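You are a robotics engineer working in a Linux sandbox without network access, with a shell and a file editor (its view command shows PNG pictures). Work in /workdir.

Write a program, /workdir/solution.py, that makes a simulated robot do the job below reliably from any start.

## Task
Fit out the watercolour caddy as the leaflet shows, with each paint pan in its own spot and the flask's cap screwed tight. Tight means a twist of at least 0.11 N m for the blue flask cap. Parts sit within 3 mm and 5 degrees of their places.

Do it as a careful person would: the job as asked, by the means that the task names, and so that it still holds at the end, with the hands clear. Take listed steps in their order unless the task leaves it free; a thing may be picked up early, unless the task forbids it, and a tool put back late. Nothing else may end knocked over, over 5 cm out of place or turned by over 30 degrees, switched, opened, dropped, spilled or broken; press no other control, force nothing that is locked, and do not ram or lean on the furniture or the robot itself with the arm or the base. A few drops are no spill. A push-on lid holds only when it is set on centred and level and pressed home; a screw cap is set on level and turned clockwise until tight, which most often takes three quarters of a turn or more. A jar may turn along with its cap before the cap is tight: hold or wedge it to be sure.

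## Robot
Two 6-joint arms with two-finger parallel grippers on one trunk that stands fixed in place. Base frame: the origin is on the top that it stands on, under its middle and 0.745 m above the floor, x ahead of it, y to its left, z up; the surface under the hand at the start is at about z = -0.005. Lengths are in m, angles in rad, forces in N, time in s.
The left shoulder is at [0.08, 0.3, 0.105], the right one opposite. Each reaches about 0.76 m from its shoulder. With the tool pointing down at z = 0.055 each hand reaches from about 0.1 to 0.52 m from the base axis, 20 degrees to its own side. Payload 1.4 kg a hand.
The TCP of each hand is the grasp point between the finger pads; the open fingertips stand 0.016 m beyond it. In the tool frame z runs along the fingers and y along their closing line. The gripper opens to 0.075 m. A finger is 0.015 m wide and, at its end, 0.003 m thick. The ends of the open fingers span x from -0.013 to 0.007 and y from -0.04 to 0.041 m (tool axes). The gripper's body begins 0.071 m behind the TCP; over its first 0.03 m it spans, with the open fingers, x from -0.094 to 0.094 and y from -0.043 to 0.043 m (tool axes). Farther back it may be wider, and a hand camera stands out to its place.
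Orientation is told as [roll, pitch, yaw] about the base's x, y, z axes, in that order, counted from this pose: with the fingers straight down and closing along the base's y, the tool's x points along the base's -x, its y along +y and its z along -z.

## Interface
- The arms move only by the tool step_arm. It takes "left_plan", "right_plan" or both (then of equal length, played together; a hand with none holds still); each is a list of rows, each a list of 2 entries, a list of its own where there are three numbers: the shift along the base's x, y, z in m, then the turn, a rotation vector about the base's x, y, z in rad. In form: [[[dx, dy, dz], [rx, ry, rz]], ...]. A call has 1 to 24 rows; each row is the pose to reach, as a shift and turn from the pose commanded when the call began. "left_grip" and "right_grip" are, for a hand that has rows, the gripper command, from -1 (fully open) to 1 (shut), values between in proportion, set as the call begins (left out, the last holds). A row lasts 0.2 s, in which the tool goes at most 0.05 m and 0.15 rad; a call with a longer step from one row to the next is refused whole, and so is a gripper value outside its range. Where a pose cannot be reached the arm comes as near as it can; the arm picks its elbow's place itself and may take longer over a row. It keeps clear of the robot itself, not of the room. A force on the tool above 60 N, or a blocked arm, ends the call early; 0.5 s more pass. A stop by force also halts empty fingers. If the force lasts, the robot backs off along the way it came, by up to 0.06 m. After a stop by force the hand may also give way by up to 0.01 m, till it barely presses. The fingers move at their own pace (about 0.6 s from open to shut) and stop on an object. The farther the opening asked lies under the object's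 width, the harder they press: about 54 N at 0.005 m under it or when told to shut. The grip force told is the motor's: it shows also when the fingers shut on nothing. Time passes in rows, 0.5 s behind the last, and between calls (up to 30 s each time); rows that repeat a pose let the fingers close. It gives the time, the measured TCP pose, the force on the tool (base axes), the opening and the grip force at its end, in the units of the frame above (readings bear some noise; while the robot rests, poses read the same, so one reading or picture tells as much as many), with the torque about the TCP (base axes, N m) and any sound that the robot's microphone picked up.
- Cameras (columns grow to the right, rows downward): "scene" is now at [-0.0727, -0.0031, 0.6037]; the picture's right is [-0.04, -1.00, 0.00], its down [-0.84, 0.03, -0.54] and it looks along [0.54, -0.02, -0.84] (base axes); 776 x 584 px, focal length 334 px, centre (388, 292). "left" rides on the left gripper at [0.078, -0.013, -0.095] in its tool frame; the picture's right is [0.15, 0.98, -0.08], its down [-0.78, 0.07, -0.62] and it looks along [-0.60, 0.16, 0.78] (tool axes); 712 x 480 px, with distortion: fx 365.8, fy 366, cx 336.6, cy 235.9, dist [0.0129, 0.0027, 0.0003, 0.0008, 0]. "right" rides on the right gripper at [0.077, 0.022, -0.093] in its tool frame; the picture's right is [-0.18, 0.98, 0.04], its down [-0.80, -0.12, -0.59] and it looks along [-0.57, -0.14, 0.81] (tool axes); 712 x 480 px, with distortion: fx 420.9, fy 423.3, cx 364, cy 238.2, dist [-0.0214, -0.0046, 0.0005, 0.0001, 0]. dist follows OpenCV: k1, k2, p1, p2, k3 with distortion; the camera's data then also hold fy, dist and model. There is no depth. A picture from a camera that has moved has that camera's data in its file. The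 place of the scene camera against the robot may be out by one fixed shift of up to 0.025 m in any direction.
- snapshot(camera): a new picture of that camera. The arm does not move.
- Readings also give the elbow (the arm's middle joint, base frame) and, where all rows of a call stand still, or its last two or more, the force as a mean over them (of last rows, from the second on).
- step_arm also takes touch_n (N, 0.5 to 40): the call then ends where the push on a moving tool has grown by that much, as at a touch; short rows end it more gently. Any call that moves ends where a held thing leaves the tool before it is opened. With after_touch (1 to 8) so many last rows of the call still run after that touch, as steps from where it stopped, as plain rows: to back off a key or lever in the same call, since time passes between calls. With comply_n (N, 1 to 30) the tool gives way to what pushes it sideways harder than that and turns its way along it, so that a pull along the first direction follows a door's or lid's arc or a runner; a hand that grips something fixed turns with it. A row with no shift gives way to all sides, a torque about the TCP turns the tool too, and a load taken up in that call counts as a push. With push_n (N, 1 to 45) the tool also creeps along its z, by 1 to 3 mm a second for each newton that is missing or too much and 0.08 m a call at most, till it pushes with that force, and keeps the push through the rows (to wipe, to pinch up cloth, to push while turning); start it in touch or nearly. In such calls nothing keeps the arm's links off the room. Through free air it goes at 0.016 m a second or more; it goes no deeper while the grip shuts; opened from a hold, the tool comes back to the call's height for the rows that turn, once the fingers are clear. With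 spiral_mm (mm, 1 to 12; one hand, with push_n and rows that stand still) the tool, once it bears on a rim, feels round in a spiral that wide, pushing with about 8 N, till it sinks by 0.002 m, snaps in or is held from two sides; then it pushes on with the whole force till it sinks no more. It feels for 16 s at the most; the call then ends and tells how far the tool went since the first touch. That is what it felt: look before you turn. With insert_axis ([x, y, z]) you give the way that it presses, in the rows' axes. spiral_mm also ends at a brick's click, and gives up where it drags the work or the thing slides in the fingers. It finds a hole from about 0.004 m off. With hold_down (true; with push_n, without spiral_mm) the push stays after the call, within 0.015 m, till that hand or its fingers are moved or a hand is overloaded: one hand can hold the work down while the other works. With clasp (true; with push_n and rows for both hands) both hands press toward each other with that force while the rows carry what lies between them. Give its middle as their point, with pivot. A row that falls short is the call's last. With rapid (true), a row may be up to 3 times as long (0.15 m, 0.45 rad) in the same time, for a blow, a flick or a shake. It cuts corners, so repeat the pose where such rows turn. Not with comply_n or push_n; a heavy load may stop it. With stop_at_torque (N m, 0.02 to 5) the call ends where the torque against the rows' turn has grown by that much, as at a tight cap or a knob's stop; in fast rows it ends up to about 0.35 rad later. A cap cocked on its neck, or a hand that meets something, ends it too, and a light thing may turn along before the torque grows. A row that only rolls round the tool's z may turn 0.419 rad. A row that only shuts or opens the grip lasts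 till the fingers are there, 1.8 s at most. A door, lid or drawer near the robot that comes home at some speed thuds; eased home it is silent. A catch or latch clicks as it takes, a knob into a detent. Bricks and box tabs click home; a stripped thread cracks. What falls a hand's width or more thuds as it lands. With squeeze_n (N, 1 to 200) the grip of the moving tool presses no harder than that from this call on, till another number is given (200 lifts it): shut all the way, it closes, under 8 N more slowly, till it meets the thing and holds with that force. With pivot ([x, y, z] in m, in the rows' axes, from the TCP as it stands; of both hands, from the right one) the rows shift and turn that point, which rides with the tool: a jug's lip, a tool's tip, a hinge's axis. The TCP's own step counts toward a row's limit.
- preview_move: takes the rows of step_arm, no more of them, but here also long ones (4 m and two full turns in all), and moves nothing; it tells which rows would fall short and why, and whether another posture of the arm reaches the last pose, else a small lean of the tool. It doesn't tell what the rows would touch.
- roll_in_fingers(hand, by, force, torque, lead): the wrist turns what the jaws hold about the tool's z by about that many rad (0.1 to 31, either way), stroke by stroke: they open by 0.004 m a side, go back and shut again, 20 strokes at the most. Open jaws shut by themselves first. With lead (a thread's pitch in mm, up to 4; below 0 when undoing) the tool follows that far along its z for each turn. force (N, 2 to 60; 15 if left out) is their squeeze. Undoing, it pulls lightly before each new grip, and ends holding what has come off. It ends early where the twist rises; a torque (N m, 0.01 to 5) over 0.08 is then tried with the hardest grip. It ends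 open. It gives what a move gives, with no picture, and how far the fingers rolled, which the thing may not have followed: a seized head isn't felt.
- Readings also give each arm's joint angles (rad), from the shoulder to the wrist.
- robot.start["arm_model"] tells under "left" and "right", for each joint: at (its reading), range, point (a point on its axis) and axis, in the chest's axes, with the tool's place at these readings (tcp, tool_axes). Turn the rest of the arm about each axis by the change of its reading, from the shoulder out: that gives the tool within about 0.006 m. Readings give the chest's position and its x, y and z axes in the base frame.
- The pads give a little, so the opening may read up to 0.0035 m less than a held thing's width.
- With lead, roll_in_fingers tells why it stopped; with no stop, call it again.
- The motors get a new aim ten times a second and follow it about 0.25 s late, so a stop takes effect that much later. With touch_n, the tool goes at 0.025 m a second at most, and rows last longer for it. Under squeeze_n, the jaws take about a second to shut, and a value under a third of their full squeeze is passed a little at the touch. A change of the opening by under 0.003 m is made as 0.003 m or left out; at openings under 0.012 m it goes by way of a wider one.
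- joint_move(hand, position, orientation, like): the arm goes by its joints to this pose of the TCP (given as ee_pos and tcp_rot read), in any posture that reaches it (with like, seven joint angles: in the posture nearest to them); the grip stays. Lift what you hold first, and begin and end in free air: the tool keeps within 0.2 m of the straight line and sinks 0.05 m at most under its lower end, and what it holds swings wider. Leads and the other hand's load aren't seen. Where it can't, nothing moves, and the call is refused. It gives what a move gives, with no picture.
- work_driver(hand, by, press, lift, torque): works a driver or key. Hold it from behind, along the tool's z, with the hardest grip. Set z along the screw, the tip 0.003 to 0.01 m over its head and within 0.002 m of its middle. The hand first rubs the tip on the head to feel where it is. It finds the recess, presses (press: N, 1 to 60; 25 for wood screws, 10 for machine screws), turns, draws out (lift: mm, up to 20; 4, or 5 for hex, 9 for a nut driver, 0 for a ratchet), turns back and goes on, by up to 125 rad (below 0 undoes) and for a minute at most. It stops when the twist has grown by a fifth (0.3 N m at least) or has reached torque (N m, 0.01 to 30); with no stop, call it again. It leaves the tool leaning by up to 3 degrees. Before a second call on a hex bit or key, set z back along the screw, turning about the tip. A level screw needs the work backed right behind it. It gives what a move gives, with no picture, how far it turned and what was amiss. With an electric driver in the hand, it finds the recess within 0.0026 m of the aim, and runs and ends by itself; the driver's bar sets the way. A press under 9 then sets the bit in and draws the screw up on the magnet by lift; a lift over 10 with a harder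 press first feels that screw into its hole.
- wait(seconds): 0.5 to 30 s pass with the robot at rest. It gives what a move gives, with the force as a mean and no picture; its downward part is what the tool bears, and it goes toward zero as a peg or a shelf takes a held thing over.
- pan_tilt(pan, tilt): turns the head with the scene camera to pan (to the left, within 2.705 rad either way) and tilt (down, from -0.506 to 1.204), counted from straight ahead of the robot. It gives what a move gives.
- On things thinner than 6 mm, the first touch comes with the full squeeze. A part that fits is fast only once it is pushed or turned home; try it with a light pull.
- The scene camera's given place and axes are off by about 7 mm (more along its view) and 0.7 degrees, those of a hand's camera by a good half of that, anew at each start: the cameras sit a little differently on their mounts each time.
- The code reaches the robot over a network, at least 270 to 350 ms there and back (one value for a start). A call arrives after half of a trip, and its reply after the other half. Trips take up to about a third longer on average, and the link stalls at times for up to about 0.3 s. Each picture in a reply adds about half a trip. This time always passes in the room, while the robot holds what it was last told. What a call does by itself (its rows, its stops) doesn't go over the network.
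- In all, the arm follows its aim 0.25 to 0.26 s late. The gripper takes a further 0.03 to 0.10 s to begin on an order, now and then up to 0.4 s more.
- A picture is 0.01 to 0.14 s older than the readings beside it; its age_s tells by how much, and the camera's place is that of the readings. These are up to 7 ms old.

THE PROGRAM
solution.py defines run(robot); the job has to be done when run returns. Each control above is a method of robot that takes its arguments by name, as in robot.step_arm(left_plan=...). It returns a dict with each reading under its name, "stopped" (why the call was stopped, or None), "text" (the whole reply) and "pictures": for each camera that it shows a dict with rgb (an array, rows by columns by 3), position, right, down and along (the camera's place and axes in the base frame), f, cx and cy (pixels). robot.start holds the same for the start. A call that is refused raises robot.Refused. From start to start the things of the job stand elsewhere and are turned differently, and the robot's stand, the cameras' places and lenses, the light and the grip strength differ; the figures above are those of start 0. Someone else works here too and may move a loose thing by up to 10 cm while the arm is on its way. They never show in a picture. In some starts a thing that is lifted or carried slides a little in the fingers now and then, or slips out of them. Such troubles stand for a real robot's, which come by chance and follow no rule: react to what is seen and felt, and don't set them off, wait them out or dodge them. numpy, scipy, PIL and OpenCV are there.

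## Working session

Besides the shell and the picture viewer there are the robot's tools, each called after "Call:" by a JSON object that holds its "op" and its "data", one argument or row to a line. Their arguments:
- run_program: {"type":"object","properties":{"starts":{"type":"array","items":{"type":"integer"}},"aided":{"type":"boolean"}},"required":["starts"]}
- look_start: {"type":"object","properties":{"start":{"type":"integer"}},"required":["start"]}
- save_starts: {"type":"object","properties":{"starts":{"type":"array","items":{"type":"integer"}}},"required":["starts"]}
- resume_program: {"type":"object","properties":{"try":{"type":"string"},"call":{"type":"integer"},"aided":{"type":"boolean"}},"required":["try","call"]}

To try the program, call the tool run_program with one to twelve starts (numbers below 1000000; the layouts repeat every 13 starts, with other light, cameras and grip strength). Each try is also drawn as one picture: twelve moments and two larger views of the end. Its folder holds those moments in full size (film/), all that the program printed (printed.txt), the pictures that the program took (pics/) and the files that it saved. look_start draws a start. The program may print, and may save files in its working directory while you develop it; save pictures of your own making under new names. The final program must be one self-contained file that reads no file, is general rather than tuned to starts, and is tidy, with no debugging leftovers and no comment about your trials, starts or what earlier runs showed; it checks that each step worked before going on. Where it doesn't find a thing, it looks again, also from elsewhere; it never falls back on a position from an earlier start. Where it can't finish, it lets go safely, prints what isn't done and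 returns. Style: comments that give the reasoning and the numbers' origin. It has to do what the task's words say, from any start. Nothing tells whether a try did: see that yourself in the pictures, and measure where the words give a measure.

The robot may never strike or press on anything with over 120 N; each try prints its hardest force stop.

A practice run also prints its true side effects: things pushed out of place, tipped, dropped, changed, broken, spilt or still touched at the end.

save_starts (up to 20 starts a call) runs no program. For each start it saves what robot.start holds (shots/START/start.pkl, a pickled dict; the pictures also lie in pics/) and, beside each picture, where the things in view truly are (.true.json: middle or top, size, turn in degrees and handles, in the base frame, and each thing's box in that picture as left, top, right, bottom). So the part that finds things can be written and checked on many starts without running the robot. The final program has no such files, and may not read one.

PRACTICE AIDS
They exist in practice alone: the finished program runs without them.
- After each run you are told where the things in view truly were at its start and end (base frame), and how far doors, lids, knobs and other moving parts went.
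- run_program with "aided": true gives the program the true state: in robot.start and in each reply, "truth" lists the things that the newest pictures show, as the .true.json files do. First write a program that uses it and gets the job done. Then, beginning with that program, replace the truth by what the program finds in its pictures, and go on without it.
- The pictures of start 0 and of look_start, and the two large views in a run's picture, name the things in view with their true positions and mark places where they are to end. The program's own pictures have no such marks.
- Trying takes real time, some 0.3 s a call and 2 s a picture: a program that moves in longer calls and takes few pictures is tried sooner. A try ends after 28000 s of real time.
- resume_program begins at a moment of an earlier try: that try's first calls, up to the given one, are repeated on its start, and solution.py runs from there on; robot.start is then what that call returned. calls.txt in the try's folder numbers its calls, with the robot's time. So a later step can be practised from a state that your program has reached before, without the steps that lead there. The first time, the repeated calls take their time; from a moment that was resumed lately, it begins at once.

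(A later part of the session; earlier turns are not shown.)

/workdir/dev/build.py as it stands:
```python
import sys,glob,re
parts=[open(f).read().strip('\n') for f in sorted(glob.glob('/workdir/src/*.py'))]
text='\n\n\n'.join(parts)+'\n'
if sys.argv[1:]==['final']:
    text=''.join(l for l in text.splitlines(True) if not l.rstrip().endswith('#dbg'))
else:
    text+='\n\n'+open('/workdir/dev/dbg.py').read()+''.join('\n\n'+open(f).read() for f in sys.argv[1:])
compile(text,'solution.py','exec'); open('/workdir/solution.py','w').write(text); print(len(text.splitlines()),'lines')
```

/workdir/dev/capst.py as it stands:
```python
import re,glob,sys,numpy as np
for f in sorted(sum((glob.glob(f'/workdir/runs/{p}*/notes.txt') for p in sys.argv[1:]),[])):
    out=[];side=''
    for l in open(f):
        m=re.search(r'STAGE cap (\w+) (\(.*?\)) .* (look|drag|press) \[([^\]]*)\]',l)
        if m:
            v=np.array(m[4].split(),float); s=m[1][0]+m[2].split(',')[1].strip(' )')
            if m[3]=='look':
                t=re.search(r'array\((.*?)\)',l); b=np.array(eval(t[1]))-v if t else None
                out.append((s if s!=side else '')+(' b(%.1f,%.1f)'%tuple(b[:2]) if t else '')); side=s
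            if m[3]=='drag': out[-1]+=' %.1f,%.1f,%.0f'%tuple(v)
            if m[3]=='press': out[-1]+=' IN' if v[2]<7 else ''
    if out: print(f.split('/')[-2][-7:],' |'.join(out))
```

```bash
cd /workdir && cp -r src src_ctx10 && cat src/i_job.py
```

```text
# ---------------------------------------------------------------- the job

SQUEEZE = 25
TILT = 3  # mm by which a part goes into its pocket lower at one end than at the other
# How well a part's pose in the fingers is known, and where it is searched: as a rule, and after a long slide.
IN_HAND = trust((3, 0.7, 2), (0.7, 2, 0.7))
SLIPS = offsets((range(-6, 7), 0, range(-6, 7)), (0, range(-12, 13, 3), 0))
SLID = trust((9, 0.7, 9), (0.7, 9, 0.7))
SLIDES = offsets((range(-16, 17, 2), 0, range(-4, 25, 2)), (0, range(-24, 25, 6), 0))


def aim_cap(seat, strays):
    """Where to aim the cap, given how far from its aim the arm came down in the tries before.

    It has to come down level. It has 1.3 mm of play, so later tries go round at that distance.
    """
    beside = turn(Z * 2.4 * len(strays)) @ X * 1.3 * MM * (len(strays) > 1)
    return nudged(seat, beside - sum(strays) / (len(strays) + 0.5))


class Job:
    def __init__(self, robot):
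        self.robot, self.arms = robot, [Arm(robot, side) for side in ('left', 'right')]
        self.map, self.busy, self.target, self.undone = None, None, None, list(STEPS)
        self.sizes = np.arange(0.9, 1.13, 0.05)
        JOB[0] = self  #dbg
        # The part in hand, its grip, its pose in the tool and the stance in which it was taken.
        self.load, self.grip, self.held, self.origin = None, None, None, None

    # -------------------------------------------------- getting about

    def park(self, arm):
        self.travel(arm, arm.tucked(-60 * DEG, 0.13))
        self.busy = arm if self.load else None

    def travel(self, arm, goal, **options):
        """Go up, across above everything on the board, and down. The other arm makes way first."""
        if self.busy not in (None, arm):
            self.park(self.busy)
        self.busy = arm
        # Until all is found, reckon with the flask on top of the caddy.
        tallest = (max(solid.top() for solid in self.map.caddy_solids() + self.map.part_solids(self.load))
                   if self.map and not self.map.missing() else 0.085)
        height = tallest + 18 * MM + TIP + (self.load.kind.tips if self.load else 0)
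        corners = [arm.raised(q, height - arm.tool(q)[2, 3]) for q in (arm.q, goal)]
        if min(arm.leeway(q) for q in np.linspace(*corners, 12)[1:-1]) < -0.01:
            # The camera would swing through the arm's foot, so the hand turns farther out.
            corners.insert(1, arm.tucked(np.mean(corners, 0)[0], height))
        arm.move(corners + [goal], **options)

    # -------------------------------------------------- looking

    def spot(self):
        """Pose and size of the caddy by the scene camera. The arms have to be parked."""
        for pan, tilt in ((0, 1.0), (0.3, 0.9), (-0.3, 0.9), (0, 1.2)):
            self.robot.pan_tilt(pan=pan, tilt=tilt)
            found = spot_caddy(View(self.robot.snapshot(camera='scene')['pictures']['scene']), self.sizes)
            if found:
                # One size larger would look the same 18 mm farther off, so later pictures keep to this one.
                self.sizes = found[1:]
                return found
        raise Trouble('the caddy is not to be seen')

    def calibrate(self):
        for arm in self.arms:
            self.park(arm)
        (caddy, size), sightings = self.spot(), []
        self.truth0 = self.robot.truth  #dbg
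        for arm in self.arms:
            self.busy = arm
            sightings += sight_caddy(arm, caddy, size)
            self.park(arm)
        if np.abs(difference(caddy, self.spot()[0]) / np.repeat((8 * MM, 2 * DEG), 3)).max() > 1:
            raise Trouble('the caddy was moved meanwhile')
        self.map = Workplace(caddy, size * fit_errors(sightings, caddy)[0])

    def lookouts(self):
        """Postures all over the board, with the fingers above the tallest part and clear of the leaflet."""
        for arm in self.arms:
            for radius, roll, lean in grid(np.arange(0.16, 0.5, 0.05), np.arange(-1.5, 1.6, 0.75), (-0.2, 0.05, 0.3)):
                ahead = arm.solve(pointing(arm.base() + (radius, 0, 0.122), roll, lean))
                for swing in np.arange(-1.5, 1.5, 0.05 / radius) if ahead is not None else ():
                    q = ahead + swing * np.eye(6)[0]
                    tool = arm.tool(q)
                    if (tool[0, 3] > 0.16 and tool[1, 3] * np.sign(arm.base()[1]) > -0.05
                            and carry(inverse(self.map.board), tool[:3, 3])[0] < LEAFLET - 0.04):
                        yield arm, q

    def look_at(self, spots, times):
        """Take as few pictures as show each spot that many times, from new places each time."""
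        postures = list(self.lookouts())
        cameras = np.array([arm.tool(q) @ arm.mount for arm, q in postures])
        marks = spots[:, None] + np.vstack([grid((-15, 15), (-15, 15), [10]), 50 * Z]) * MM
        shown = np.array([arm.would_see(q, marks.reshape(-1, 3)).reshape(len(spots), -1).all(1)
                          & (np.linalg.norm(spots - gaze(camera), axis=1) < GAZE_RADIUS - 0.015)
                          for (arm, q), camera in zip(postures, cameras)])
        # Of two views that show the same, the nearer is better.
        worth = shown / np.linalg.norm(spots - cameras[:, None, :3, 3], axis=2)
        for eye in self.map.eyes:
            worth[np.linalg.norm(cameras[:, :3, 3] - eye, axis=1) < 0.04] *= 0.8
        wanted, chosen = np.full(len(spots), times), []
        while (worth @ wanted).max() > 0:
            chosen.append((worth @ wanted).argmax())
            wanted = (wanted - shown[chosen[-1]]).clip(0)
            self.map.eyes.append(cameras[chosen[-1], :3, 3])
            worth[np.linalg.norm(cameras[:, :3, 3] - self.map.eyes[-1], axis=1) < 0.05] = 0
        views = []
        while chosen:
            chosen.sort(key=lambda i: (postures[i][0] is self.busy, -np.abs(postures[i][1] - postures[i][0].q).sum()))
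            arm, q = postures[chosen.pop()]
            self.travel(arm, q, opening=FULL_OPENING)
            views.append(arm.look())
        return views

    def survey(self, spots, least=0.62):
        """Look for the missing parts at these spots. A second round passes over what the first has found."""
        TAG[0] = 'survey'  #dbg
        views = self.look_at(spots, 3)
        for _ in range(2):
            self.map.identify(views, least)

    def find_all(self):
        """Search the whole board for the loose parts; while any is missing, again from other places.

        True parts have a merit of 0.65 or more and phantoms mostly of under 0.55; the bar sinks between these.
        """
        self.map.things = [thing for thing in self.map.things if thing.seated or thing.caught]
        for least in (0.62, 0.59, 0.56):
            if self.map.missing():
                self.survey(self.map.spots(), least)

    # -------------------------------------------------- taking and setting

    def hover(self, stance, thing):
        """Go above a stance, high enough to clear all around by 12 mm, and take a picture."""
        arm, tool = stance.arm, stance.pose @ stance.grip.tool
        points = carry(tool, hand_points(stance.grip.width if self.load else FULL_OPENING))
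        if self.load:
            points = np.vstack([points, carry(stance.pose, thing.kind.sole())])
        solids = self.map.solids_near(stance.pose, 0.15, self.load)
        rise = HOVER
        while clearance(points + rise * Z, solids) < 12 * MM:
            rise += 2 * MM
        self.travel(arm, arm.raised(arm.solve(tool), rise), opening=None if self.load else FULL_OPENING)
        return arm.look()

    def shut(self, thing, squeeze):
        self.busy.relax(0, squeeze_n=squeeze)
        if not -4.5 * MM < self.busy.opening - self.grip.width < 2 * MM:
            thing.seated = False
            raise Trouble(f'the fingers did not close on the {thing.name}')

    def take(self, thing, stance):
        arm, grip, kind, name = stance.arm, stance.grip, thing.kind, thing.name
        self.grip = grip
        TAG[0] = 'take ' + thing.name  #dbg
        view = self.hover(stance, thing)
        found = self.map.track(view, thing) and np.linalg.norm((thing.pose - stance.pose)[:3, 3]) < 15 * MM
        # A part that is caught in its seat may stand too askew to be fitted, but the fingers will find it.
        if not (found or thing.caught):
            raise Trouble(f'the {name} is not where it was')
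        thing.caught = False
        self.map.name_pans()
        note('COLOUR', name, getattr(thing, 'cost', None))  #dbg
        if thing.name != name or thing.doubtful:
            raise Trouble(f'from close by, that is not the {name}')
        hand = carry(stance.pose @ grip.tool, hand_points(grip.width + 2 * stance.gap))
        for other in self.map.things:
            if other is not thing and not other.seated and clearance(hand, other.solids()) < 15 * MM:
                self.map.track(view, other)
        stance = Planner(self.map, self.arms, thing).stance(arm, thing.pose, grip, TAKING_GAPS, stance.pose)
        if not stance:
            raise Trouble(f'there is no room for the fingers at the {thing.name}')
        tool = stance.pose @ grip.tool
        arm.settle(nudged(tool, Z * (kind.box[2] - kind.tips + 6 * MM)), opening=grip.width + 2 * stance.gap)
        aim = tool
        # Small corrections can jerk by several mm as a joint breaks free, so each try asks for less.
        for limit in np.linspace(1.3, 2.8, 6) * MM:
            arm.move(arm.through([aim]), 0.008, free=False)
            excess = arm.tool()[2, 3] - tool[2, 3]
            if abs(excess) < limit:
                break
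            aim = nudged(aim, -0.6 * Z * np.clip(excess, -3 * MM, 3 * MM))
        # Where the brush lies on the board, that stops the fingertips early.
        if not -limit < excess < (5 * MM if name == 'brush' else limit):
            raise Trouble(f'the fingers did not get to their place beside the {thing.name}')
        self.shut(thing, SQUEEZE)
        # The fingers centre and square the part; along them it stays where it stood.
        stray = untwist(inverse(arm.tool()) @ tool) * (1, 0, 1, 0, 1, 0)
        note('stray', thing.name, (stray * 1e3).round(1), 'gap', stance.gap, 'cost', stance.cost, 'dw %.1f' % ((arm.opening - grip.width) * 1e3))  #dbg
        self.load, self.held, self.origin = thing, twist(stray) @ inverse(grip.tool), stance

    def release(self, gap):
        arm = self.busy
        arm.relax(self.grip.width + 2 * gap)
        self.load = None
        arm.move([arm.raised(arm.q, rise * HOVER) for rise in (0.5, 1.3)], 0.015)

    def sight_load(self, view):
        """Measure how the part lies in the fingers now. Returns whether that succeeded."""
        tool, kind = self.busy.tool(), self.load.kind
        edges = moved(kind.edges, self.held)
        fit = search(view, edges, tool, IN_HAND + kind.steady, (), SLIPS)
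        if fit.quality < 0.55 and not kind.steady.any():
            slid = search(view, edges, tool, SLID, (), SLIDES)
            note('SLID', fit.quality, slid.quality, (untwist(inverse(tool) @ slid.pose) * 1e3).round(1))  #dbg
            fit = slid if slid.quality > fit.quality + 0.15 else fit
        note('held', self.load.name, fit.quality, fit.seen, (untwist(inverse(tool) @ fit.pose) * 1e3).round(1))  #dbg
        found = fit.quality * kind.allowance > 0.45
        if found:
            self.held = inverse(tool) @ fit.pose @ self.held
        self.load.pose = tool @ self.held
        return found

    def sight_seat(self, view, stance, name):
        """Measure the part and its seat in one picture, so that the camera's errors cancel."""
        self.sight_load(view)
        seat, period = self.map.track_caddy(view) @ frame(SEATS[name] * self.map.unit), self.load.kind.period
        # The turn about the vertical that was planned among the part's twins.
        turned = yaw_of(inverse(seat) @ stance.pose)
        return seat @ upright(NOWHERE, turned - (wrapped(turned, period) if period else 0))

    def set_down(self, stance):
        arm, thing = stance.arm, self.load
        TAG[0] = 'down ' + thing.name  #dbg
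        measured = self.sight_load(self.hover(stance, thing))
        tool = stance.pose @ inverse(self.held)
        for _ in range(4):
            arm.move(arm.through([nudged(tool, height * MM * Z) for height in (10, -3)]), 0.008, free=False)
            # If a second place feels too high as well, it is the part that hangs low.
            if measured and not self.map.bumps and arm.tool()[2, 3] - tool[2, 3] > 7 * MM:
                self.map.bumps = thing.kind.solids(stance.pose)
                raise Trouble(f'something lies where the {thing.name} was to be put down')
            self.release(stance.gap)
            # A low, light part can cling to an open finger. A gentle new grip above its place both tells and cures that.
            if thing.kind.box[2] < HOVER:
                arm.relax(0, squeeze_n=8)
            if thing.kind.box[2] > HOVER or arm.opening < self.grip.width / 2:
                thing.pose, self.map.bumps = stance.pose, []
                return
            self.load = thing
        raise Trouble(f'the {thing.name} clings to a finger')

    def way_in(self, seat, corner, *keys):
        """Tool poses for the part tilted toward a corner of its seat, given by its signs in the caddy.

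        A key holds: mm toward that corner, mm of the part's lowest point over the seat's rim, the
        share of the full tilt, and a turn that swings its ends by so many mm. Two rows lie between keys.
        """
        kind = self.load.kind
        toward = seat[:3, :3].T @ self.map.caddy[:3, :3] @ (*corner, 0) * (1, 1, 0)
        low_point = toward * kind.box / 2 * (1 if kind.period else np.sqrt(0.5))
        tilt = np.cross(Z, toward * TILT * (1 + kind.play) * MM / kind.box)
        rows = [keys[0]] + [row for a, b in zip(keys, keys[1:]) for row in np.linspace(a, b, 4)[1:]]
        return [seat @ frame(low_point + Z * kind.depth + (toward * ahead * (1 + kind.play / 6) + Z * height) * MM,
                             turn(tilt * share))
                @ upright(-low_point, 2 * swing * MM / kind.box[:2].max()) @ inverse(self.held)
                for ahead, height, share, swing in rows]

    def lead(self, seat, corner, *keys):
        """Lead the part through these keys, in touch. Returns how many mm it is then above its seat."""
        arm = self.busy
        # The farther the arm reaches the softer it is (1.5 N/mm at 0.12 m, 0.8 at 0.25 m) and the deeper it aims.
        deeper = 0.01 * (np.linalg.norm(seat[:3, 3] - arm.base()) - 0.25)
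        arm.play(arm.through(self.way_in(nudged(seat, -deeper * Z), corner, *keys)), free=False)
        return (inverse(seat) @ arm.tool() @ self.held)[2, 3] / MM

    def entries(self, seat, name):
        """The corners that the arm can lead the part in by, each with the mm by which to come down short."""
        arm, options, fence = self.busy, [], self.load.kind.fence
        for corner in {'cap': [(0, 0)], 'brush': [(0, 1), (0, -1)]}.get(name, [(1, 1), (-1, -1), (-1, 1), (1, -1)]):
            way = self.way_in(seat, corner, (-6, fence + 3, 1, 0), (-6, fence + 10, 1, 0), (7, 0, 1, 0))[::3]
            path = [arm.solve(tool, arm.q) for tool in way]
            if all(q is not None for q in path):
                points = carry(way[0], np.vstack([hand_points(self.grip.width), carry(self.held, self.load.kind.sole())]))
                # Two seated pans are only 5 mm apart.
                short = 6 if clearance(points, self.map.solids_near(seat, 0.1, self.load)) > 0 else 3
                # What matters most is an elbow bent by 0.7 rad or more, and 0.05 rad of leeway.
                ease = min(min(1, q[2] / 0.7, arm.leeway(q) / 0.05) for q in path)
                options.append(((-ease, -short), corner, short))
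        return [option[1:] for option in by_cost(options)]

    def feel_rim(self, seat, corner, short):
        """Lower the tilted part till its underside rests on the rim; return the seat corrected by that.

        A picture leaves 3 mm of doubt along the line of sight. The height of the touch removes it.
        """
        arm = self.busy
        for depth in (6, 9):
            tool, = self.way_in(seat, corner, (-short, -depth, 1, 0))
            arm.move(arm.through([tool]), 0.004, free=False)
            height = (arm.tool()[2, 3] - tool[2, 3]) / MM - depth
            stage(self, seat, corner, 'touch')  #dbg
            # In free air the arm comes to rest within 2 mm of its command.
            if height + depth > 3:
                break
        error = height + 0.8 * TILT  # the rim meets the underside about that far above its lowest point
        sight = (arm.tool() @ arm.mount - seat)[:3, 3]
        note('FELT', error)  #dbg
        return nudged(seat, sight / sight[2] * error * MM * (0.7, 0.7, 1)) if error < 5 else None

    def looks_sunk(self, stance, name):
        """Whether a picture, too, shows the held part below its seat's rim. A pressing arm bends by up to 5 mm."""
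        self.busy.relax(0)
        seat = self.sight_seat(self.busy.look(), stance, name)
        note('SUNK', name, (untwist(inverse(seat) @ self.load.pose) * 1e3).round(1), true_offset(self, name))  #dbg
        return (inverse(seat) @ self.load.pose)[2, 3] < (8 if name == 'cap' else 4.5) * MM

    def insert(self, stance, name):
        """Lead the part into its seat by one corner.

        A pocket leaves 0.6 mm a side, and the arm is good to about 2 mm. So the part comes down tilted
        and short of its place. Then the soft arm draws the low corner against the pocket's walls with
        about 2 N, half of what would shift the caddy, and levels the part with a wiggle till it sinks.
        """
        arm, kind, strays = stance.arm, self.load.kind, []
        TAG[0] = 'insert ' + name  #dbg
        seen, floor = self.sight_seat(self.hover(stance, self.load), stance, name), -kind.depth / MM
        for corner, short in islice(cycle(self.entries(seen, name)), 6 if name == 'cap' else 4):
            start = (-short, kind.fence + 6, 1, 0)
            arm.settle(*self.way_in(seen, corner, start))
            seen = self.sight_seat(arm.look(), stance, name)
            stage(self, seen, corner, 'look', False)  #dbg
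            aim = aim_cap(seen, strays) if name == 'cap' else seen
            above, = self.way_in(aim, corner, start)
            if np.linalg.norm(difference(arm.tool(), above)[:2]) > (0.7 if name == 'cap' else 1.5) * MM:
                arm.settle(above)
            seat = aim if name == 'cap' else self.feel_rim(aim, corner, short)
            if seat is not None:
                self.lead(seat, corner, (-short, -4, 1, 0), (0, -5, 1, 0), (6, -5.5, 1, 0))
                strays.append((arm.tool() @ self.held - seat)[:3, 3] * (1, 1, 0))
                stage(self, seat, corner, 'drag')  #dbg
                left = self.lead(seat, corner, (6, -5.5, 1, 0), (6, -6.5, 0.5, 0.5), (6, -7.5, 0.25, -0.5),
                                 (5, -8.5, 0, 0.3), (-kind.play, floor - 4, 0, 0))
                stage(self, seat, corner, 'press')  #dbg
                note('PRESSED', name, corner, (untwist(inverse(seat) @ arm.tool() @ self.held) * 1e3).round(1), arm.force)  #dbg
                # The height is good to about 2 mm, and the cap stays 3.5 mm up on its thread.
                if left < max(-0.6 * floor, 3.5) and self.looks_sunk(stance, name):
                    return
            arm.move([arm.raised(arm.q, max(above[2, 3] - arm.tool()[2, 3], 6 * MM))], 0.008)
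        raise Trouble(f'the {name} did not go in')

    def screw(self, cap):
        """Turn the cap clockwise, stroke by stroke, until the wrist feels it tight.

        The twist reads right to 0.03 N m, so 0.2 is safely more than the 0.11 asked for. The grip
        begins light, so that the fingers slip on the cap before the caddy turns or the thread strips.
        """
        stroke = Planner(self.map, self.arms, cap).stroke()
        arm, self.grip = stroke[0].arm, stroke[0].grip
        TAG[0] = 'screw'  #dbg
        note('STROKE', arm.side, self.grip.label, len(stroke))  #dbg
        centre = carry(self.map.track_caddy(self.hover(stroke[0], cap)), SEATS['cap'] * self.map.unit)
        # The cap sinks by 3.5 mm on its thread; the soft arm follows it from a command below that.
        back, forth = ([frame(centre + Z * height * MM, each.pose[:3, :3]) @ self.grip.tool for each in stroke]
                       for height in (2, -2))
        squeeze, wide = 14, self.grip.width + 2 * stroke[0].gap
        for _ in range(300 // len(stroke)):  # 30 rad, more than twice the thread
            arm.settle(back[0], opening=wide)
            self.shut(cap, squeeze)
            for part in np.array_split(forth[1:], len(forth) // 4):
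                arm.move(arm.through(part), free=False, squeeze_n=squeeze)
                note('TURN', squeeze, arm.moment)  #dbg
                if arm.moment[2] > 0.2:
                    print(f'The cap is tight at {arm.moment[2]:.2f} N m.')
                    return self.release(stroke[0].gap)
                squeeze += 5 * (arm.moment[2] > 0.09)
            arm.relax(wide)
            arm.move(arm.through(back[::-1]))
        raise Trouble('the cap does not get tight')

    def check(self, thing):
        """Make sure by eye that the part just left is in its seat; if in doubt, from more places."""
        TAG[0] = 'check ' + thing.name  #dbg
        # From where the hand left it, the brush shows with one end only.
        if self.busy and thing.name != 'brush':
            self.busy.relax(FULL_OPENING)
            if self.map.judge(self.busy.look(), [thing])[0] > 0:
                return
        if self.inspect([thing]):
            thing.unseat()
            raise Trouble(f'the {thing.name} does not sit in its place')

    def inspect(self, things):
        """Those of the seated parts that most of several new views show out of place."""
        ends = np.vstack([carry(thing.pose, np.outer((-0.4, 0.4), Y * thing.kind.box)) for thing in things])
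        votes = sum((self.map.judge(view, things) for view in self.look_at(ends, 3)), np.zeros(len(things)))
        note('VOTES', votes)  #dbg
        if self.map.caddy_lost and not votes.any():
            raise Trouble('the caddy is not where it was')
        return [thing for thing, vote in zip(things, votes) if vote < 0]

    # -------------------------------------------------- the steps

    def part_for(self, name):
        """The part for a seat, or None. Of two loose racks, the nearer."""
        return min((thing for thing in self.map.things if thing.name in (name, name.split()[-1])
                    and thing.name != 'pan' and not thing.doubtful),
                   key=lambda thing: np.linalg.norm(thing.pose[:3, 3] - self.map.seat(name)[:3, 3]), default=None)

    def fit_in(self, name):
        self.target = thing = self.part_for(name)
        if thing is None:
            raise Trouble(f'the {name} is not to be seen')
        for stopovers in count():
            if thing.seated:
                break
            take, put, final = Planner(self.map, self.arms, thing).route(self.map.seat(name), stopovers < 2)
            note('ROUTE', name, take.arm.side, final, take.cost, put.cost, take.grip.label)  #dbg
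            self.take(thing, take)
            if final:
                self.insert(put, name)
                thing.pose, thing.name, thing.seated = self.map.seat(name), name, True
                self.release(put.gap)
            else:
                self.set_down(put)
        if name == 'cap':
            self.screw(thing)
        self.check(thing)

    def let_go(self):
        """Put what is in the hand on free board, or else back where it was, and lift the hand clear."""
        arm = self.busy
        if self.load:
            arm.relax(0)
            if arm.opening > self.grip.width - 4.5 * MM:
                return self.set_down(Planner(self.map, self.arms, self.load).stopover(arm, self.grip) or self.origin)
            self.load.pose, self.load = upright(arm.tool()[:3, 3] * (1, 1, 0)), None
        if arm:
            arm.relax(arm.opening + 5 * MM)
            arm.move([arm.raised(arm.q, rise * (0.1 - arm.tool()[2, 3])) for rise in (0.3, 1)], 0.015)

    def recover(self, thorough):
        """Empty the hand and find the part again: nearby, or with all other loose parts anew."""
        thing = self.target
        if thing and self.busy and self.grip:
            self.map.failures.append((self.busy.side, self.grip.label))
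        if self.map.caddy_lost:
            self.park(self.busy or self.arms[0])
            self.map.move_caddy(self.spot()[0])
        self.let_go()
        if thing in self.map.things and not (thing.seated or thing.caught):
            self.map.things.remove(thing)
            self.map.lost_kind, where, spots = thing.kind, thing.pose[:3, 3] * (1, 1, 0), self.map.spots()
            # It can have been moved by 0.1 m.
            self.survey(np.vstack([where, spots[np.linalg.norm(spots - where, axis=1) < 0.12]]))
        if thorough or thing is None or self.map.missing():
            self.find_all()

    def persist(self, what, action):
        """Try an action up to five times, tidying up in between."""
        for attempt in range(5):
            try:
                if attempt and self.map:
                    self.recover(attempt > 1)
                return action()
            except Trouble as trouble:
                print(f'While {what}: {trouble}.')
                note('TROUBLE', trouble); self.map and checkpoint(self, 'trouble')  #dbg
        raise Trouble(f'{what} did not succeed')

    def review(self):
        """Look over the finished caddy, and put back on the list what two inspections find out of place.

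        The racks and the flask hardly show by now, but what they carry tells where they are.
        """
        suspects = [thing for thing in self.map.things if thing.kind.name not in ('rack', 'flask')]
        for _ in range(2):
            suspects = suspects and self.inspect(suspects)
        for thing in suspects:
            thing.unseat()
        self.undone = sorted((thing.name for thing in suspects), key=STEPS.index)

    def prepare(self):
        self.persist('measuring the caddy', self.calibrate)
        checkpoint(self, 'calib'); self.robot.pan_tilt(pan=2.0, tilt=0.0); self.robot.snapshot(camera='scene')  #dbg
        self.persist('searching the board', self.find_all)
        self.map.outline_area()
        checkpoint(self, 'survey')  #dbg

    def assemble(self):
        for _ in range(2):
            for name in list(self.undone):
                self.map.failures = []
                self.persist(f'fitting the {name}', lambda: self.fit_in(name))
                self.undone.remove(name)
                checkpoint(self, name)  #dbg
            TAG[0] = 'final'  #dbg
            self.persist('looking the caddy over', self.review)
            if not self.undone:
                return

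    def withdraw(self):
        self.let_go()
        if self.busy:
            self.park(self.busy)


def run(robot):
    job = Job(robot)
    try:
        job.prepare()
        job.assemble()
    except Exception as reason:  # whatever went wrong, the hand must still let go
        print(f'Giving up: {reason}.')
        import traceback; traceback.print_exc()  #dbg
    try:
        job.withdraw()
    except Trouble as reason:
        print(f'The hands may not be clear: {reason}.')
    print('Not done: ' + ', '.join(job.undone) if job.undone else 'The caddy is fitted out.')
```

```bash
cd /workdir && cat dev/x3.py dev/dbg.py | head -120; cat dev/fin.py; cat dev/sumr.py
```

```text
_run = run
def run(robot):
    cv2.setNumThreads(1); _run(Counted(robot)); robot.pan_tilt(pan=0.3, tilt=1.0)
import pickle, time as _time, sys as _sys
np.set_printoptions(precision=3, suppress=True, linewidth=220)
_LOG = None; _CALLS = [0]; _STORE = []
def note(*a):
    global _LOG
    if _LOG is None: _LOG = open('notes.txt', 'w') if 'runs' in __import__('os').getcwd() else _sys.stdout
    print(f'[{_CALLS[0]}]', *[round(x, 3) if isinstance(x, float) else x for x in a], file=_LOG, flush=True)
def store(*a):
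    with open('store.pkl', 'ab') as f: pickle.dump((_CALLS[0],) + a, f)
class Counted:
    def __init__(s, r): s.r = r; s.start = r.start; s.Refused = r.Refused; s.last = r.start; s.truth = r.start.get('truth')
    def __getattr__(s, n):
        def f(**kw):
            r = getattr(s.r, n)(**kw); _CALLS[0] += 1; s.last = r if n != 'snapshot' else s.last
            if n == 'snapshot': _PIC[0] = r['pictures'][kw['camera']]
            if n == 'snapshot' and r.get('truth'): s.truth = r['truth']
            for l in r['text'].split('\n'):
                if n != 'snapshot' and not l.startswith(('left_', 'right_', 'time_s', 'chest', 'head pan', 'left joints allow', 'right joints allow')) and l.strip(): note('TEXT', l)
            return r
        return f
_PIC = [None]
def packed():
    return {k: (cv2.imencode('.jpg', np.asarray(v), [1, 96, cv2.IMWRITE_JPEG_SAMPLING_FACTOR, cv2.IMWRITE_JPEG_SAMPLING_FACTOR_444])[1] if k == 'rgb' else v) for k, v in _PIC[0].items()}
TAG = ['']; JOB = [None]
def checkpoint(job, name):
    keep = job.robot; job.robot = None
    for a in job.arms: a.robot = None; a.sample_view.image = None
    def plain(o):
        if isinstance(o, (Job, Arm, Workplace, Thing, View, Solid)): return {'__c': type(o).__name__, **{k: plain(v) for k, v in o.__dict__.items()}}
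        if isinstance(o, Kind): return {'__k': o.name}
        if isinstance(o, Stance): return None
        if isinstance(o, Grip): return {"__g": tuple(o)}
        if isinstance(o, list): return [plain(v) for v in o]
        if isinstance(o, dict): return {k: plain(v) for k, v in o.items()}
        return o
    store('check', name, plain(job)); note('CHECKPOINT', name, 'cpu %.0f' % _time.process_time(), 't %.0f' % keep.last['time_s'])
    job.robot = keep
    for a in job.arms: a.robot = keep
def revive(state, robot):
    kinds = {n: Kind(n, state['map']['unit']) for n in Kind.TABLE}
    def back(o):
        if isinstance(o, dict) and '__k' in o: return kinds[o['__k']]
        if isinstance(o, dict) and '__c' in o:
            r = object.__new__(globals()[o['__c']]); r.__dict__.update({k: back(v) for k, v in o.items() if k != '__c'}); return r
        if isinstance(o, dict) and "__g" in o: return Grip(*(o["__g"] + (0,))[:4])
        if isinstance(o, list): return [back(v) for v in o]
        if isinstance(o, dict): return {k: back(v) for k, v in o.items()}
        return o
    job = back(state); job.robot = robot; JOB[0] = job
    for a in job.arms: a.robot = robot
    if job.busy: job.busy = [a for a in job.arms if a.side == job.busy.side][0]
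    for t in job.map.things: t.colours = [paint_costs(np.exp(c[1] - c[2])) if isinstance(c, tuple) else c for c in t.colours]
    for t in job.map.things: t.__dict__.setdefault('caught', False)
    for k, v in dict(caddy_lost=False, lost_kind=None, bumps=[], failures=[]).items(): job.map.__dict__.setdefault(k, v)
    job.__dict__.setdefault('undone', [n for n in STEPS if not any(t.seated and t.name == n for t in job.map.things)]); job.__dict__.setdefault('origin', None)
    for k in ("load", "target"):
        if getattr(job, k, None) and job.map.things: setattr(job, k, min(job.map.things, key=lambda t: np.abs(t.pose - getattr(job, k).pose).sum()))
    return job
def true_offset(job, name):
    T = (job.robot and job.robot.truth) or (); c = [t for t in T if 'caddy' in t['name']]
    key = {'far': 'rack', 'near': 'rack', 'flask': 'water flask'}.get(name.split()[0], name.replace(' pan', ' paint pan'))
    if not c: return None
    c = c[0]; C = upright((*c['centre'][:2], c['foot_top_z'][0]), np.radians(c['yaw'] + 90))
    o = [(((carry(inverse(C), (*t['centre'][:2], t['foot_top_z'][0] if name != 'brush' else t['centre'][2] - 6 * job.map.unit)) - SEATS[name] * job.map.unit) * 1e3).round(1), t['tilt']) for t in T if key in t['name']]
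    return ('TRUE', *min(o, key=lambda e: np.linalg.norm(e[0]))) if o else None
def resume(robot, run, name, nth=0):
    its = []
    with open(f'/workdir/runs/{run}/store.pkl', 'rb') as f:
        while True:
            try: it = pickle.load(f)
            except EOFError: break
            if it[1] == 'check' and it[2] == name: its.append(it)
    _CALLS[0] = its[nth][0]; cv2.setNumThreads(1)
    return revive(its[nth][3], Counted(robot))
def truths(job, *keys):
    return [(t['name'], t['centre'], t.get('yaw'), t.get('tilt'), t.get('foot_top_z'), t.get('size')) for t in job.robot.truth or () if any(k in t['name'] for k in keys)]
STAGES = [False]
def stage(job, seat, corner, tag, snap=True):
    arm = job.busy; name = TAG[0].split(' ', 1)[1]
    P = arm.tool() @ job.held; R = job.map.caddy[:3, :3]
    est = (carry(P, Z * job.load.kind.box[2] / 2) - seat[:3, 3]) @ R; est[2] = (carry(inverse(seat) @ P, job.load.kind.sole())[:, 2]).min()
    if snap and STAGES[0]: arm.snapshot()
    note('STAGE', name, arm.side, job.grip.label, corner, tag, (est * 1e3).round(1), true_offset(job, name) if STAGES[0] or not snap else '', arm.force)
import cv2,glob,numpy as np,sys,os
# last hand pictures of each try -> v/a.jpg ; usage: fin.py RUN [count] [scale]
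n=int(sys.argv[2]) if len(sys.argv)>2 else 9; k=float(sys.argv[3]) if len(sys.argv)>3 else .7
ims=[]
for d in sorted(glob.glob('/workdir/runs/'+sys.argv[1]+'*')):
    fs=sorted(glob.glob(d+'/pics/*.png'),key=lambda f:int(os.path.basename(f).split('_')[0]))[-n:]
    for f in fs:
        im=cv2.resize(cv2.imread(f),(int(712*k),int(480*k)),interpolation=cv2.INTER_AREA); cv2.putText(im,d[-3:]+' '+os.path.basename(f)[:-4],(3,14),0,.5,(0,255,255),1); ims.append(im)
c=3
while len(ims)%c: ims.append(ims[0]*0)
cv2.imwrite('/workdir/v/a.jpg',np.vstack([np.hstack(ims[i:i+c]) for i in range(0,len(ims),c)]),[1,90])
import sys,glob,re
for d in sorted(glob.glob(f'/workdir/runs/{sys.argv[1]}_*'),key=lambda d:int(d.split('start')[1])):
    L=open(d+'/notes.txt').read().split('\n')
    pr=[l for l in L if 'PRESSED' in l]; names=[re.search(r'PRESSED (.*?) \(',l)[1] for l in pr]
    print('==',d.split('/')[-1],'routes',sum('ROUTE' in l for l in L),'presses',len(pr),'repeated',sorted({n for n in names if names.count(n)>1}),'turns',sum('TURN' in l for l in L),[l for l in L if 'CHECKPOINT' in l][-1:])
    for l in L:
        if re.search('TROUBLE|STOP|TEXT',l): print('   ',l[:170])
    print('   ',[l for l in L if 'VOTES' in l][-1:])
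```

```bash
cd /workdir && python3 dev/build.py dev/x3.py
```

```text
1903 lines
```

Call:
{"op": "run_program", "data": {
  "starts": [98],
  "aided": true
}}

```text
start 98: the program ran to its end; ended at 1902 s after 905 calls; force stops 0; side effects: none; picture: runs/046_start98/film.png
truly, at the start (base frame, m): walnut watercolour caddy middle [0.281, 0.116, 0.019], turned -93.0 degrees; black pan rack middle [0.424, 0.081, 0.011], turned -92.0 degrees; black pan rack middle [0.416, -0.253, 0.011], turned 82.0 degrees; yellow paint pan middle [0.311, -0.158, 0.011], turned -12.0 degrees; orange paint pan middle [0.303, 0.308, 0.011], turned -143.0 degrees; red paint pan middle [0.251, 0.32, 0.011], turned 73.0 degrees; pink paint pan middle [0.364, 0.348, 0.011], turned -164.0 degrees; purple paint pan middle [0.288, -0.235, 0.011], turned -2.0 degrees; blue paint pan middle [0.247, -0.166, 0.011], turned 46.0 degrees; teal paint pan middle [0.224, -0.235, 0.011], turned 36.0 degrees; green paint pan middle [0.323, 0.378, 0.011], turned -108.0 degrees; beige paint pan middle [0.352, -0.243, 0.011], turned -163.0 degrees; brown paint pan middle [0.353, -0.165, 0.011], turned -122.0 degrees; grey paint pan middle [0.263, 0.354, 0.011], turned 88.0 degrees; black paint pan middle [0.369, 0.285, 0.011], turned 60.0 degrees; square water flask middle [0.338, -0.291, 0.033], turned -8.0 degrees
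truly, at the end (base frame, m): walnut watercolour caddy middle [0.287, 0.123, 0.019], turned -93.0 degrees; black pan rack middle [0.356, 0.162, 0.024], turned -93.0 degrees; black pan rack middle [0.303, 0.165, 0.024], turned 87.0 degrees; yellow paint pan middle [0.359, 0.222, 0.033], turned 88.0 degrees; orange paint pan middle [0.358, 0.198, 0.033], turned 88.0 degrees; red paint pan middle [0.357, 0.174, 0.033], turned 87.0 degrees; pink paint pan middle [0.356, 0.15, 0.033], turned 88.0 degrees; purple paint pan middle [0.354, 0.125, 0.033], turned 88.0 degrees; blue paint pan middle [0.353, 0.101, 0.033], turned 88.0 degrees; teal paint pan middle [0.306, 0.225, 0.033], turned 87.0 degrees; green paint pan middle [0.305, 0.201, 0.033], turned 88.0 degrees; beige paint pan middle [0.304, 0.177, 0.033], turned -92.0 degrees; brown paint pan middle [0.303, 0.152, 0.033], turned 88.0 degrees; grey paint pan middle [0.301, 0.128, 0.033], turned -92.0 degrees; black paint pan middle [0.301, 0.104, 0.033], turned -92.0 degrees; square water flask middle [0.345, 0.032, 0.039], turned 86.0 degrees
The cap is tight at 0.21 N m.
The caddy is fitted out.
```

```bash
cd /workdir && python3 dev/sumr.py 046 | head -20; python3 dev/capst.py 046 | head
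```

```text
== 046_start98 routes 28 presses 21 repeated ['yellow pan'] turns 35 ['[883] CHECKPOINT brush cpu 98 t 1849']
    ['[900] VOTES [5. 5. 5. 6. 4. 5. 6. 6. 5. 5. 6. 6. 5. 5. 5. 6. 5.]']
start98 r0 2.0,-0.5,4 IN
```

Call:
{"op": "run_program", "data": {
  "starts": [99,100,101,102,103,104],
  "aided": true
}}

```text
start 99: the program ran to its end; ended at 1951 s after 915 calls; force stops 0; side effects: none; picture: runs/047_start99/film.png
truly, at the start (base frame, m): walnut watercolour caddy middle [0.265, 0.118, 0.022], turned -94.0 degrees; black pan rack middle [0.414, 0.104, 0.014], turned -100.0 degrees; black pan rack middle [0.377, -0.257, 0.014], turned 91.0 degrees; yellow paint pan middle [0.38, 0.3, 0.014], turned 61.0 degrees; orange paint pan middle [0.269, -0.221, 0.014], turned -124.0 degrees; red paint pan middle [0.259, 0.289, 0.014], turned 88.0 degrees; pink paint pan middle [0.32, 0.369, 0.014], turned 35.0 degrees; purple paint pan middle [0.212, -0.156, 0.014], turned -165.0 degrees; blue paint pan middle [0.284, -0.159, 0.014], turned 145.0 degrees; teal paint pan middle [0.324, -0.244, 0.014], turned -92.0 degrees; green paint pan middle [0.289, 0.331, 0.014], turned 104.0 degrees; beige paint pan middle [0.33, -0.165, 0.014], turned -35.0 degrees; brown paint pan middle [0.226, 0.393, 0.014], turned 159.0 degrees; grey paint pan middle [0.219, -0.213, 0.014], turned -36.0 degrees; black paint pan middle [0.387, 0.362, 0.014], turned -140.0 degrees; square water flask middle [0.315, -0.318, 0.036], turned -99.0 degrees
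truly, at the end (base frame, m): walnut watercolour caddy middle [0.266, 0.118, 0.022], turned -94.0 degrees; black pan rack middle [0.337, 0.156, 0.027], turned 86.0 degrees; black pan rack middle [0.283, 0.16, 0.027], turned 86.0 degrees; yellow paint pan middle [0.341, 0.217, 0.036], turned 86.0 degrees; orange paint pan middle [0.339, 0.192, 0.036], turned -94.0 degrees; red paint pan middle [0.338, 0.168, 0.036], turned 86.0 degrees; pink paint pan middle [0.336, 0.144, 0.036], turned -94.0 degrees; purple paint pan middle [0.334, 0.12, 0.036], turned 86.0 degrees; blue paint pan middle [0.333, 0.095, 0.036], turned 86.0 degrees; teal paint pan middle [0.288, 0.221, 0.036], turned 86.0 degrees; green paint pan middle [0.286, 0.196, 0.036], turned 86.0 degrees; beige paint pan middle [0.284, 0.172, 0.036], turned 86.0 degrees; brown paint pan middle [0.282, 0.148, 0.036], turned 86.0 degrees; grey paint pan middle [0.281, 0.123, 0.036], turned 86.0 degrees; black paint pan middle [0.279, 0.099, 0.036], turned 86.0 degrees; square water flask middle [0.321, 0.025, 0.043], turned -5.0 degrees
While fitting the near rack: the rack is not where it was.
The cap is tight at 0.34 N m.
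The caddy is fitted out.

start 100: the program ran to its end; ended at 2198 s after 1033 calls; force stops 0; side effects: none; picture: runs/047_start100/film.png
truly, at the start (base frame, m): walnut watercolour caddy middle [0.266, 0.175, 0.023], turned -83.0 degrees; black pan rack middle [0.414, 0.175, 0.014], turned 98.0 degrees; black pan rack middle [0.441, -0.157, 0.014], turned 91.0 degrees; yellow paint pan middle [0.296, 0.433, 0.014], turned -18.0 degrees; orange paint pan middle [0.267, -0.117, 0.014], turned -130.0 degrees; red paint pan middle [0.27, 0.369, 0.014], turned 148.0 degrees; pink paint pan middle [0.33, -0.159, 0.014], turned 171.0 degrees; purple paint pan middle [0.39, -0.074, 0.014], turned 100.0 degrees; teal paint pan middle [0.206, 0.373, 0.014], turned -152.0 degrees; green paint pan middle [0.233, 0.418, 0.014], turned -147.0 degrees; beige paint pan middle [0.33, -0.115, 0.014], turned -69.0 degrees; brown paint pan middle [0.333, 0.387, 0.014], turned -161.0 degrees; grey paint pan middle [0.388, -0.139, 0.014], turned -97.0 degrees; black paint pan middle [0.288, -0.157, 0.014], turned 119.0 degrees; square water flask middle [0.379, -0.229, 0.037], turned 85.0 degrees; small rinsing cup middle [0.473, -0.271, 0.025], turned 169.0 degrees
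truly, at the end (base frame, m): walnut watercolour caddy middle [0.266, 0.176, 0.023], turned -83.0 degrees; black pan rack middle [0.329, 0.227, 0.027], turned 97.0 degrees; black pan rack middle [0.275, 0.22, 0.027], turned -83.0 degrees; yellow paint pan middle [0.322, 0.288, 0.037], turned 97.0 degrees; orange paint pan middle [0.325, 0.263, 0.037], turned 97.0 degrees; red paint pan middle [0.328, 0.239, 0.037], turned 97.0 degrees; pink paint pan middle [0.331, 0.215, 0.037], turned -83.0 degrees; purple paint pan middle [0.334, 0.19, 0.037], turned 97.0 degrees; blue paint pan middle [0.336, 0.166, 0.037], turned 97.0 degrees; teal paint pan middle [0.268, 0.281, 0.037], turned 97.0 degrees; green paint pan middle [0.271, 0.257, 0.037], turned 97.0 degrees; beige paint pan middle [0.274, 0.232, 0.037], turned -82.0 degrees; brown paint pan middle [0.277, 0.208, 0.037], turned 97.0 degrees; grey paint pan middle [0.28, 0.183, 0.037], turned -82.0 degrees; black paint pan middle [0.283, 0.159, 0.037], turned 98.0 degrees; square water flask middle [0.339, 0.094, 0.044], turned -84.0 degrees
The cap is tight at 0.23 N m.
While fitting the brush: the brush is not where it was.
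The caddy is fitted out.

start 101: the program ran to its end; ended at 1952 s after 928 calls; force stops 0; side effects: none; picture: runs/047_start101/film.png
truly, at the start (base frame, m): walnut watercolour caddy middle [0.275, 0.174, 0.02], turned -86.0 degrees; black pan rack middle [0.425, 0.176, 0.01], turned 94.0 degrees; black pan rack middle [0.448, -0.163, 0.01], turned -86.0 degrees; yellow paint pan middle [0.206, 0.356, 0.01], turned 58.0 degrees; orange paint pan middle [0.233, 0.408, 0.01], turned 46.0 degrees; red paint pan middle [0.27, -0.098, 0.01], turned -93.0 degrees; pink paint pan middle [0.341, 0.409, 0.01], turned 122.0 degrees; purple paint pan middle [0.288, 0.358, 0.01], turned 70.0 degrees; blue paint pan middle [0.389, -0.169, 0.01], turned 128.0 degrees; teal paint pan middle [0.32, -0.118, 0.01], turned -175.0 degrees; green paint pan middle [0.328, -0.167, 0.01], turned -92.0 degrees; beige paint pan middle [0.375, -0.114, 0.01], turned 69.0 degrees; brown paint pan middle [0.265, -0.155, 0.01], turned -128.0 degrees; grey paint pan middle [0.361, 0.365, 0.01], turned 63.0 degrees; black paint pan middle [0.276, 0.429, 0.01], turned 97.0 degrees; square water flask middle [0.369, -0.253, 0.036], turned 74.0 degrees
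truly, at the end (base frame, m): walnut watercolour caddy middle [0.276, 0.175, 0.02], turned -86.0 degrees; black pan rack middle [0.35, 0.229, 0.025], turned 94.0 degrees; black pan rack middle [0.289, 0.225, 0.025], turned -86.0 degrees; yellow paint pan middle [0.346, 0.299, 0.036], turned 94.0 degrees; orange paint pan middle [0.348, 0.271, 0.036], turned -86.0 degrees; red paint pan middle [0.349, 0.243, 0.036], turned -86.0 degrees; pink paint pan middle [0.352, 0.215, 0.036], turned 94.0 degrees; purple paint pan middle [0.353, 0.187, 0.036], turned -86.0 degrees; blue paint pan middle [0.355, 0.159, 0.036], turned 94.0 degrees; teal paint pan middle [0.285, 0.294, 0.036], turned 94.0 degrees; green paint pan middle [0.286, 0.266, 0.036], turned -86.0 degrees; beige paint pan middle [0.288, 0.238, 0.036], turned 94.0 degrees; brown paint pan middle [0.29, 0.21, 0.036], turned -86.0 degrees; grey paint pan middle [0.292, 0.183, 0.036], turned -86.0 degrees; black paint pan middle [0.294, 0.155, 0.036], turned -86.0 degrees; square water flask middle [0.354, 0.078, 0.043], turned -177.0 degrees
While fitting the green pan: the right arm was stopped: stopped in row 5 (right hand): the held thing left the tool; the commanded pose is now the measured one.
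While fitting the beige pan: the left arm was stopped: stopped in row 4 (left hand): the held thing left the tool; the commanded pose is now the measured one.
The cap is tight at 0.31 N m.
The caddy is fitted out.

start 102: the program ran to its end; ended at 1755 s after 866 calls; force stops 0; side effects: none; picture: runs/047_start102/film.png
truly, at the start (base frame, m): walnut watercolour caddy middle [0.287, 0.103, 0.018], turned -96.0 degrees; black pan rack middle [0.434, 0.098, 0.009], turned 77.0 degrees; black pan rack middle [0.378, -0.248, 0.009], turned 85.0 degrees; yellow paint pan middle [0.27, 0.368, 0.009], turned -161.0 degrees; orange paint pan middle [0.266, -0.223, 0.009], turned 168.0 degrees; red paint pan middle [0.218, -0.169, 0.009], turned -93.0 degrees; pink paint pan middle [0.324, 0.381, 0.009], turned -135.0 degrees; purple paint pan middle [0.208, -0.225, 0.009], turned 58.0 degrees; blue paint pan middle [0.409, 0.286, 0.009], turned -122.0 degrees; teal paint pan middle [0.316, -0.173, 0.009], turned -113.0 degrees; green paint pan middle [0.269, 0.289, 0.009], turned 53.0 degrees; beige paint pan middle [0.311, -0.216, 0.009], turned 132.0 degrees; brown paint pan middle [0.35, 0.281, 0.009], turned 137.0 degrees; grey paint pan middle [0.274, -0.166, 0.009], turned 3.0 degrees; black paint pan middle [0.401, 0.385, 0.009], turned -65.0 degrees; square water flask middle [0.32, -0.29, 0.032], turned -103.0 degrees
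truly, at the end (base frame, m): walnut watercolour caddy middle [0.288, 0.104, 0.018], turned -96.0 degrees; black pan rack middle [0.362, 0.14, 0.023], turned -96.0 degrees; black pan rack middle [0.308, 0.146, 0.023], turned -96.0 degrees; yellow paint pan middle [0.369, 0.202, 0.032], turned -96.0 degrees; orange paint pan middle [0.366, 0.178, 0.032], turned -96.0 degrees; red paint pan middle [0.364, 0.152, 0.032], turned -96.0 degrees; pink paint pan middle [0.361, 0.128, 0.032], turned 84.0 degrees; purple paint pan middle [0.358, 0.103, 0.032], turned 84.0 degrees; blue paint pan middle [0.356, 0.078, 0.032], turned 84.0 degrees; teal paint pan middle [0.314, 0.208, 0.032], turned -96.0 degrees; green paint pan middle [0.311, 0.183, 0.032], turned -96.0 degrees; beige paint pan middle [0.309, 0.158, 0.032], turned 84.0 degrees; brown paint pan middle [0.306, 0.134, 0.032], turned 84.0 degrees; grey paint pan middle [0.303, 0.109, 0.032], turned -96.0 degrees; black paint pan middle [0.301, 0.084, 0.032], turned 84.0 degrees; square water flask middle [0.342, 0.007, 0.039], turned 173.0 degrees
The cap is tight at 0.31 N m.
The caddy is fitted out.

start 103: the program ran to its end; ended at 1832 s after 864 calls; force stops 0; side effects: none; picture: runs/047_start103/film.png
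truly, at the start (base frame, m): walnut watercolour caddy middle [0.256, 0.143, 0.026], turned -91.0 degrees; black pan rack middle [0.396, 0.165, 0.017], turned 86.0 degrees; black pan rack middle [0.396, -0.24, 0.017], turned 81.0 degrees; orange paint pan middle [0.344, -0.146, 0.017], turned -96.0 degrees; red paint pan middle [0.356, 0.331, 0.017], turned 135.0 degrees; pink paint pan middle [0.294, -0.2, 0.017], turned 172.0 degrees; purple paint pan middle [0.256, 0.406, 0.017], turned -5.0 degrees; blue paint pan middle [0.297, 0.329, 0.017], turned -111.0 degrees; teal paint pan middle [0.336, 0.403, 0.017], turned -104.0 degrees; green paint pan middle [0.236, 0.346, 0.017], turned -143.0 degrees; beige paint pan middle [0.347, -0.194, 0.017], turned -135.0 degrees; brown paint pan middle [0.214, -0.185, 0.017], turned 163.0 degrees; grey paint pan middle [0.277, -0.15, 0.017], turned 48.0 degrees; black paint pan middle [0.223, -0.14, 0.017], turned -54.0 degrees; square water flask middle [0.324, -0.263, 0.041], turned -40.0 degrees; small rinsing cup middle [0.41, -0.358, 0.028], turned 81.0 degrees
truly, at the end (base frame, m): walnut watercolour caddy middle [0.256, 0.144, 0.026], turned -91.0 degrees; black pan rack middle [0.327, 0.186, 0.031], turned -91.0 degrees; black pan rack middle [0.272, 0.188, 0.031], turned 89.0 degrees; yellow paint pan middle [0.329, 0.25, 0.041], turned 89.0 degrees; orange paint pan middle [0.328, 0.224, 0.041], turned -91.0 degrees; red paint pan middle [0.328, 0.199, 0.041], turned 89.0 degrees; pink paint pan middle [0.328, 0.174, 0.041], turned 89.0 degrees; purple paint pan middle [0.327, 0.148, 0.041], turned -91.0 degrees; blue paint pan middle [0.326, 0.123, 0.041], turned 89.0 degrees; teal paint pan middle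 [0.273, 0.251, 0.041], turned 89.0 degrees; green paint pan middle [0.273, 0.226, 0.041], turned 89.0 degrees; beige paint pan middle [0.272, 0.2, 0.041], turned -91.0 degrees; brown paint pan middle [0.272, 0.175, 0.041], turned 89.0 degrees; grey paint pan middle [0.271, 0.15, 0.041], turned -91.0 degrees; black paint pan middle [0.271, 0.125, 0.041], turned -91.0 degrees; square water flask middle [0.319, 0.05, 0.048], turned 88.0 degrees
The cap is tight at 0.23 N m.
The caddy is fitted out.

start 104: the program ran to its end; ended at 1897 s after 927 calls; force stops 0; side effects: none; picture: runs/047_start104/film.png
truly, at the start (base frame, m): walnut watercolour caddy middle [0.305, 0.12, 0.024], turned -97.0 degrees; black pan rack middle [0.453, 0.102, 0.015], turned 83.0 degrees; black pan rack middle [0.409, -0.26, 0.015], turned 83.0 degrees; yellow paint pan middle [0.245, -0.165, 0.015], turned -11.0 degrees; orange paint pan middle [0.41, 0.376, 0.015], turned 71.0 degrees; red paint pan middle [0.336, 0.383, 0.015], turned 143.0 degrees; pink paint pan middle [0.347, -0.268, 0.015], turned -104.0 degrees; purple paint pan middle [0.299, -0.222, 0.015], turned 65.0 degrees; blue paint pan middle [0.289, 0.304, 0.015], turned -61.0 degrees; teal paint pan middle [0.355, 0.334, 0.015], turned 69.0 degrees; green paint pan middle [0.301, -0.181, 0.015], turned -101.0 degrees; beige paint pan middle [0.284, 0.4, 0.015], turned -34.0 degrees; brown paint pan middle [0.407, 0.331, 0.015], turned -109.0 degrees; grey paint pan middle [0.245, -0.22, 0.015], turned -29.0 degrees; black paint pan middle [0.365, -0.184, 0.015], turned 65.0 degrees; square water flask middle [0.337, -0.334, 0.04], turned -154.0 degrees
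truly, at the end (base frame, m): walnut watercolour caddy middle [0.305, 0.12, 0.024], turned -97.0 degrees; black pan rack middle [0.385, 0.158, 0.029], turned 83.0 degrees; black pan rack middle [0.326, 0.165, 0.029], turned -97.0 degrees; yellow paint pan middle [0.393, 0.224, 0.04], turned 83.0 degrees; orange paint pan middle [0.39, 0.198, 0.04], turned -97.0 degrees; red paint pan middle [0.387, 0.171, 0.04], turned 83.0 degrees; pink paint pan middle [0.384, 0.144, 0.04], turned -96.0 degrees; purple paint pan middle [0.381, 0.118, 0.04], turned 83.0 degrees; blue paint pan middle [0.377, 0.091, 0.04], turned -97.0 degrees; teal paint pan middle [0.334, 0.231, 0.04], turned 83.0 degrees; green paint pan middle [0.332, 0.205, 0.04], turned 84.0 degrees; beige paint pan middle [0.328, 0.178, 0.04], turned -96.0 degrees; brown paint pan middle [0.325, 0.152, 0.04], turned 83.0 degrees; grey paint pan middle [0.322, 0.125, 0.04], turned 83.0 degrees; black paint pan middle [0.319, 0.099, 0.04], turned -97.0 degrees; square water flask middle [0.361, 0.015, 0.047], turned -8.0 degrees
The cap is tight at 0.43 N m.
The caddy is fitted out.
```

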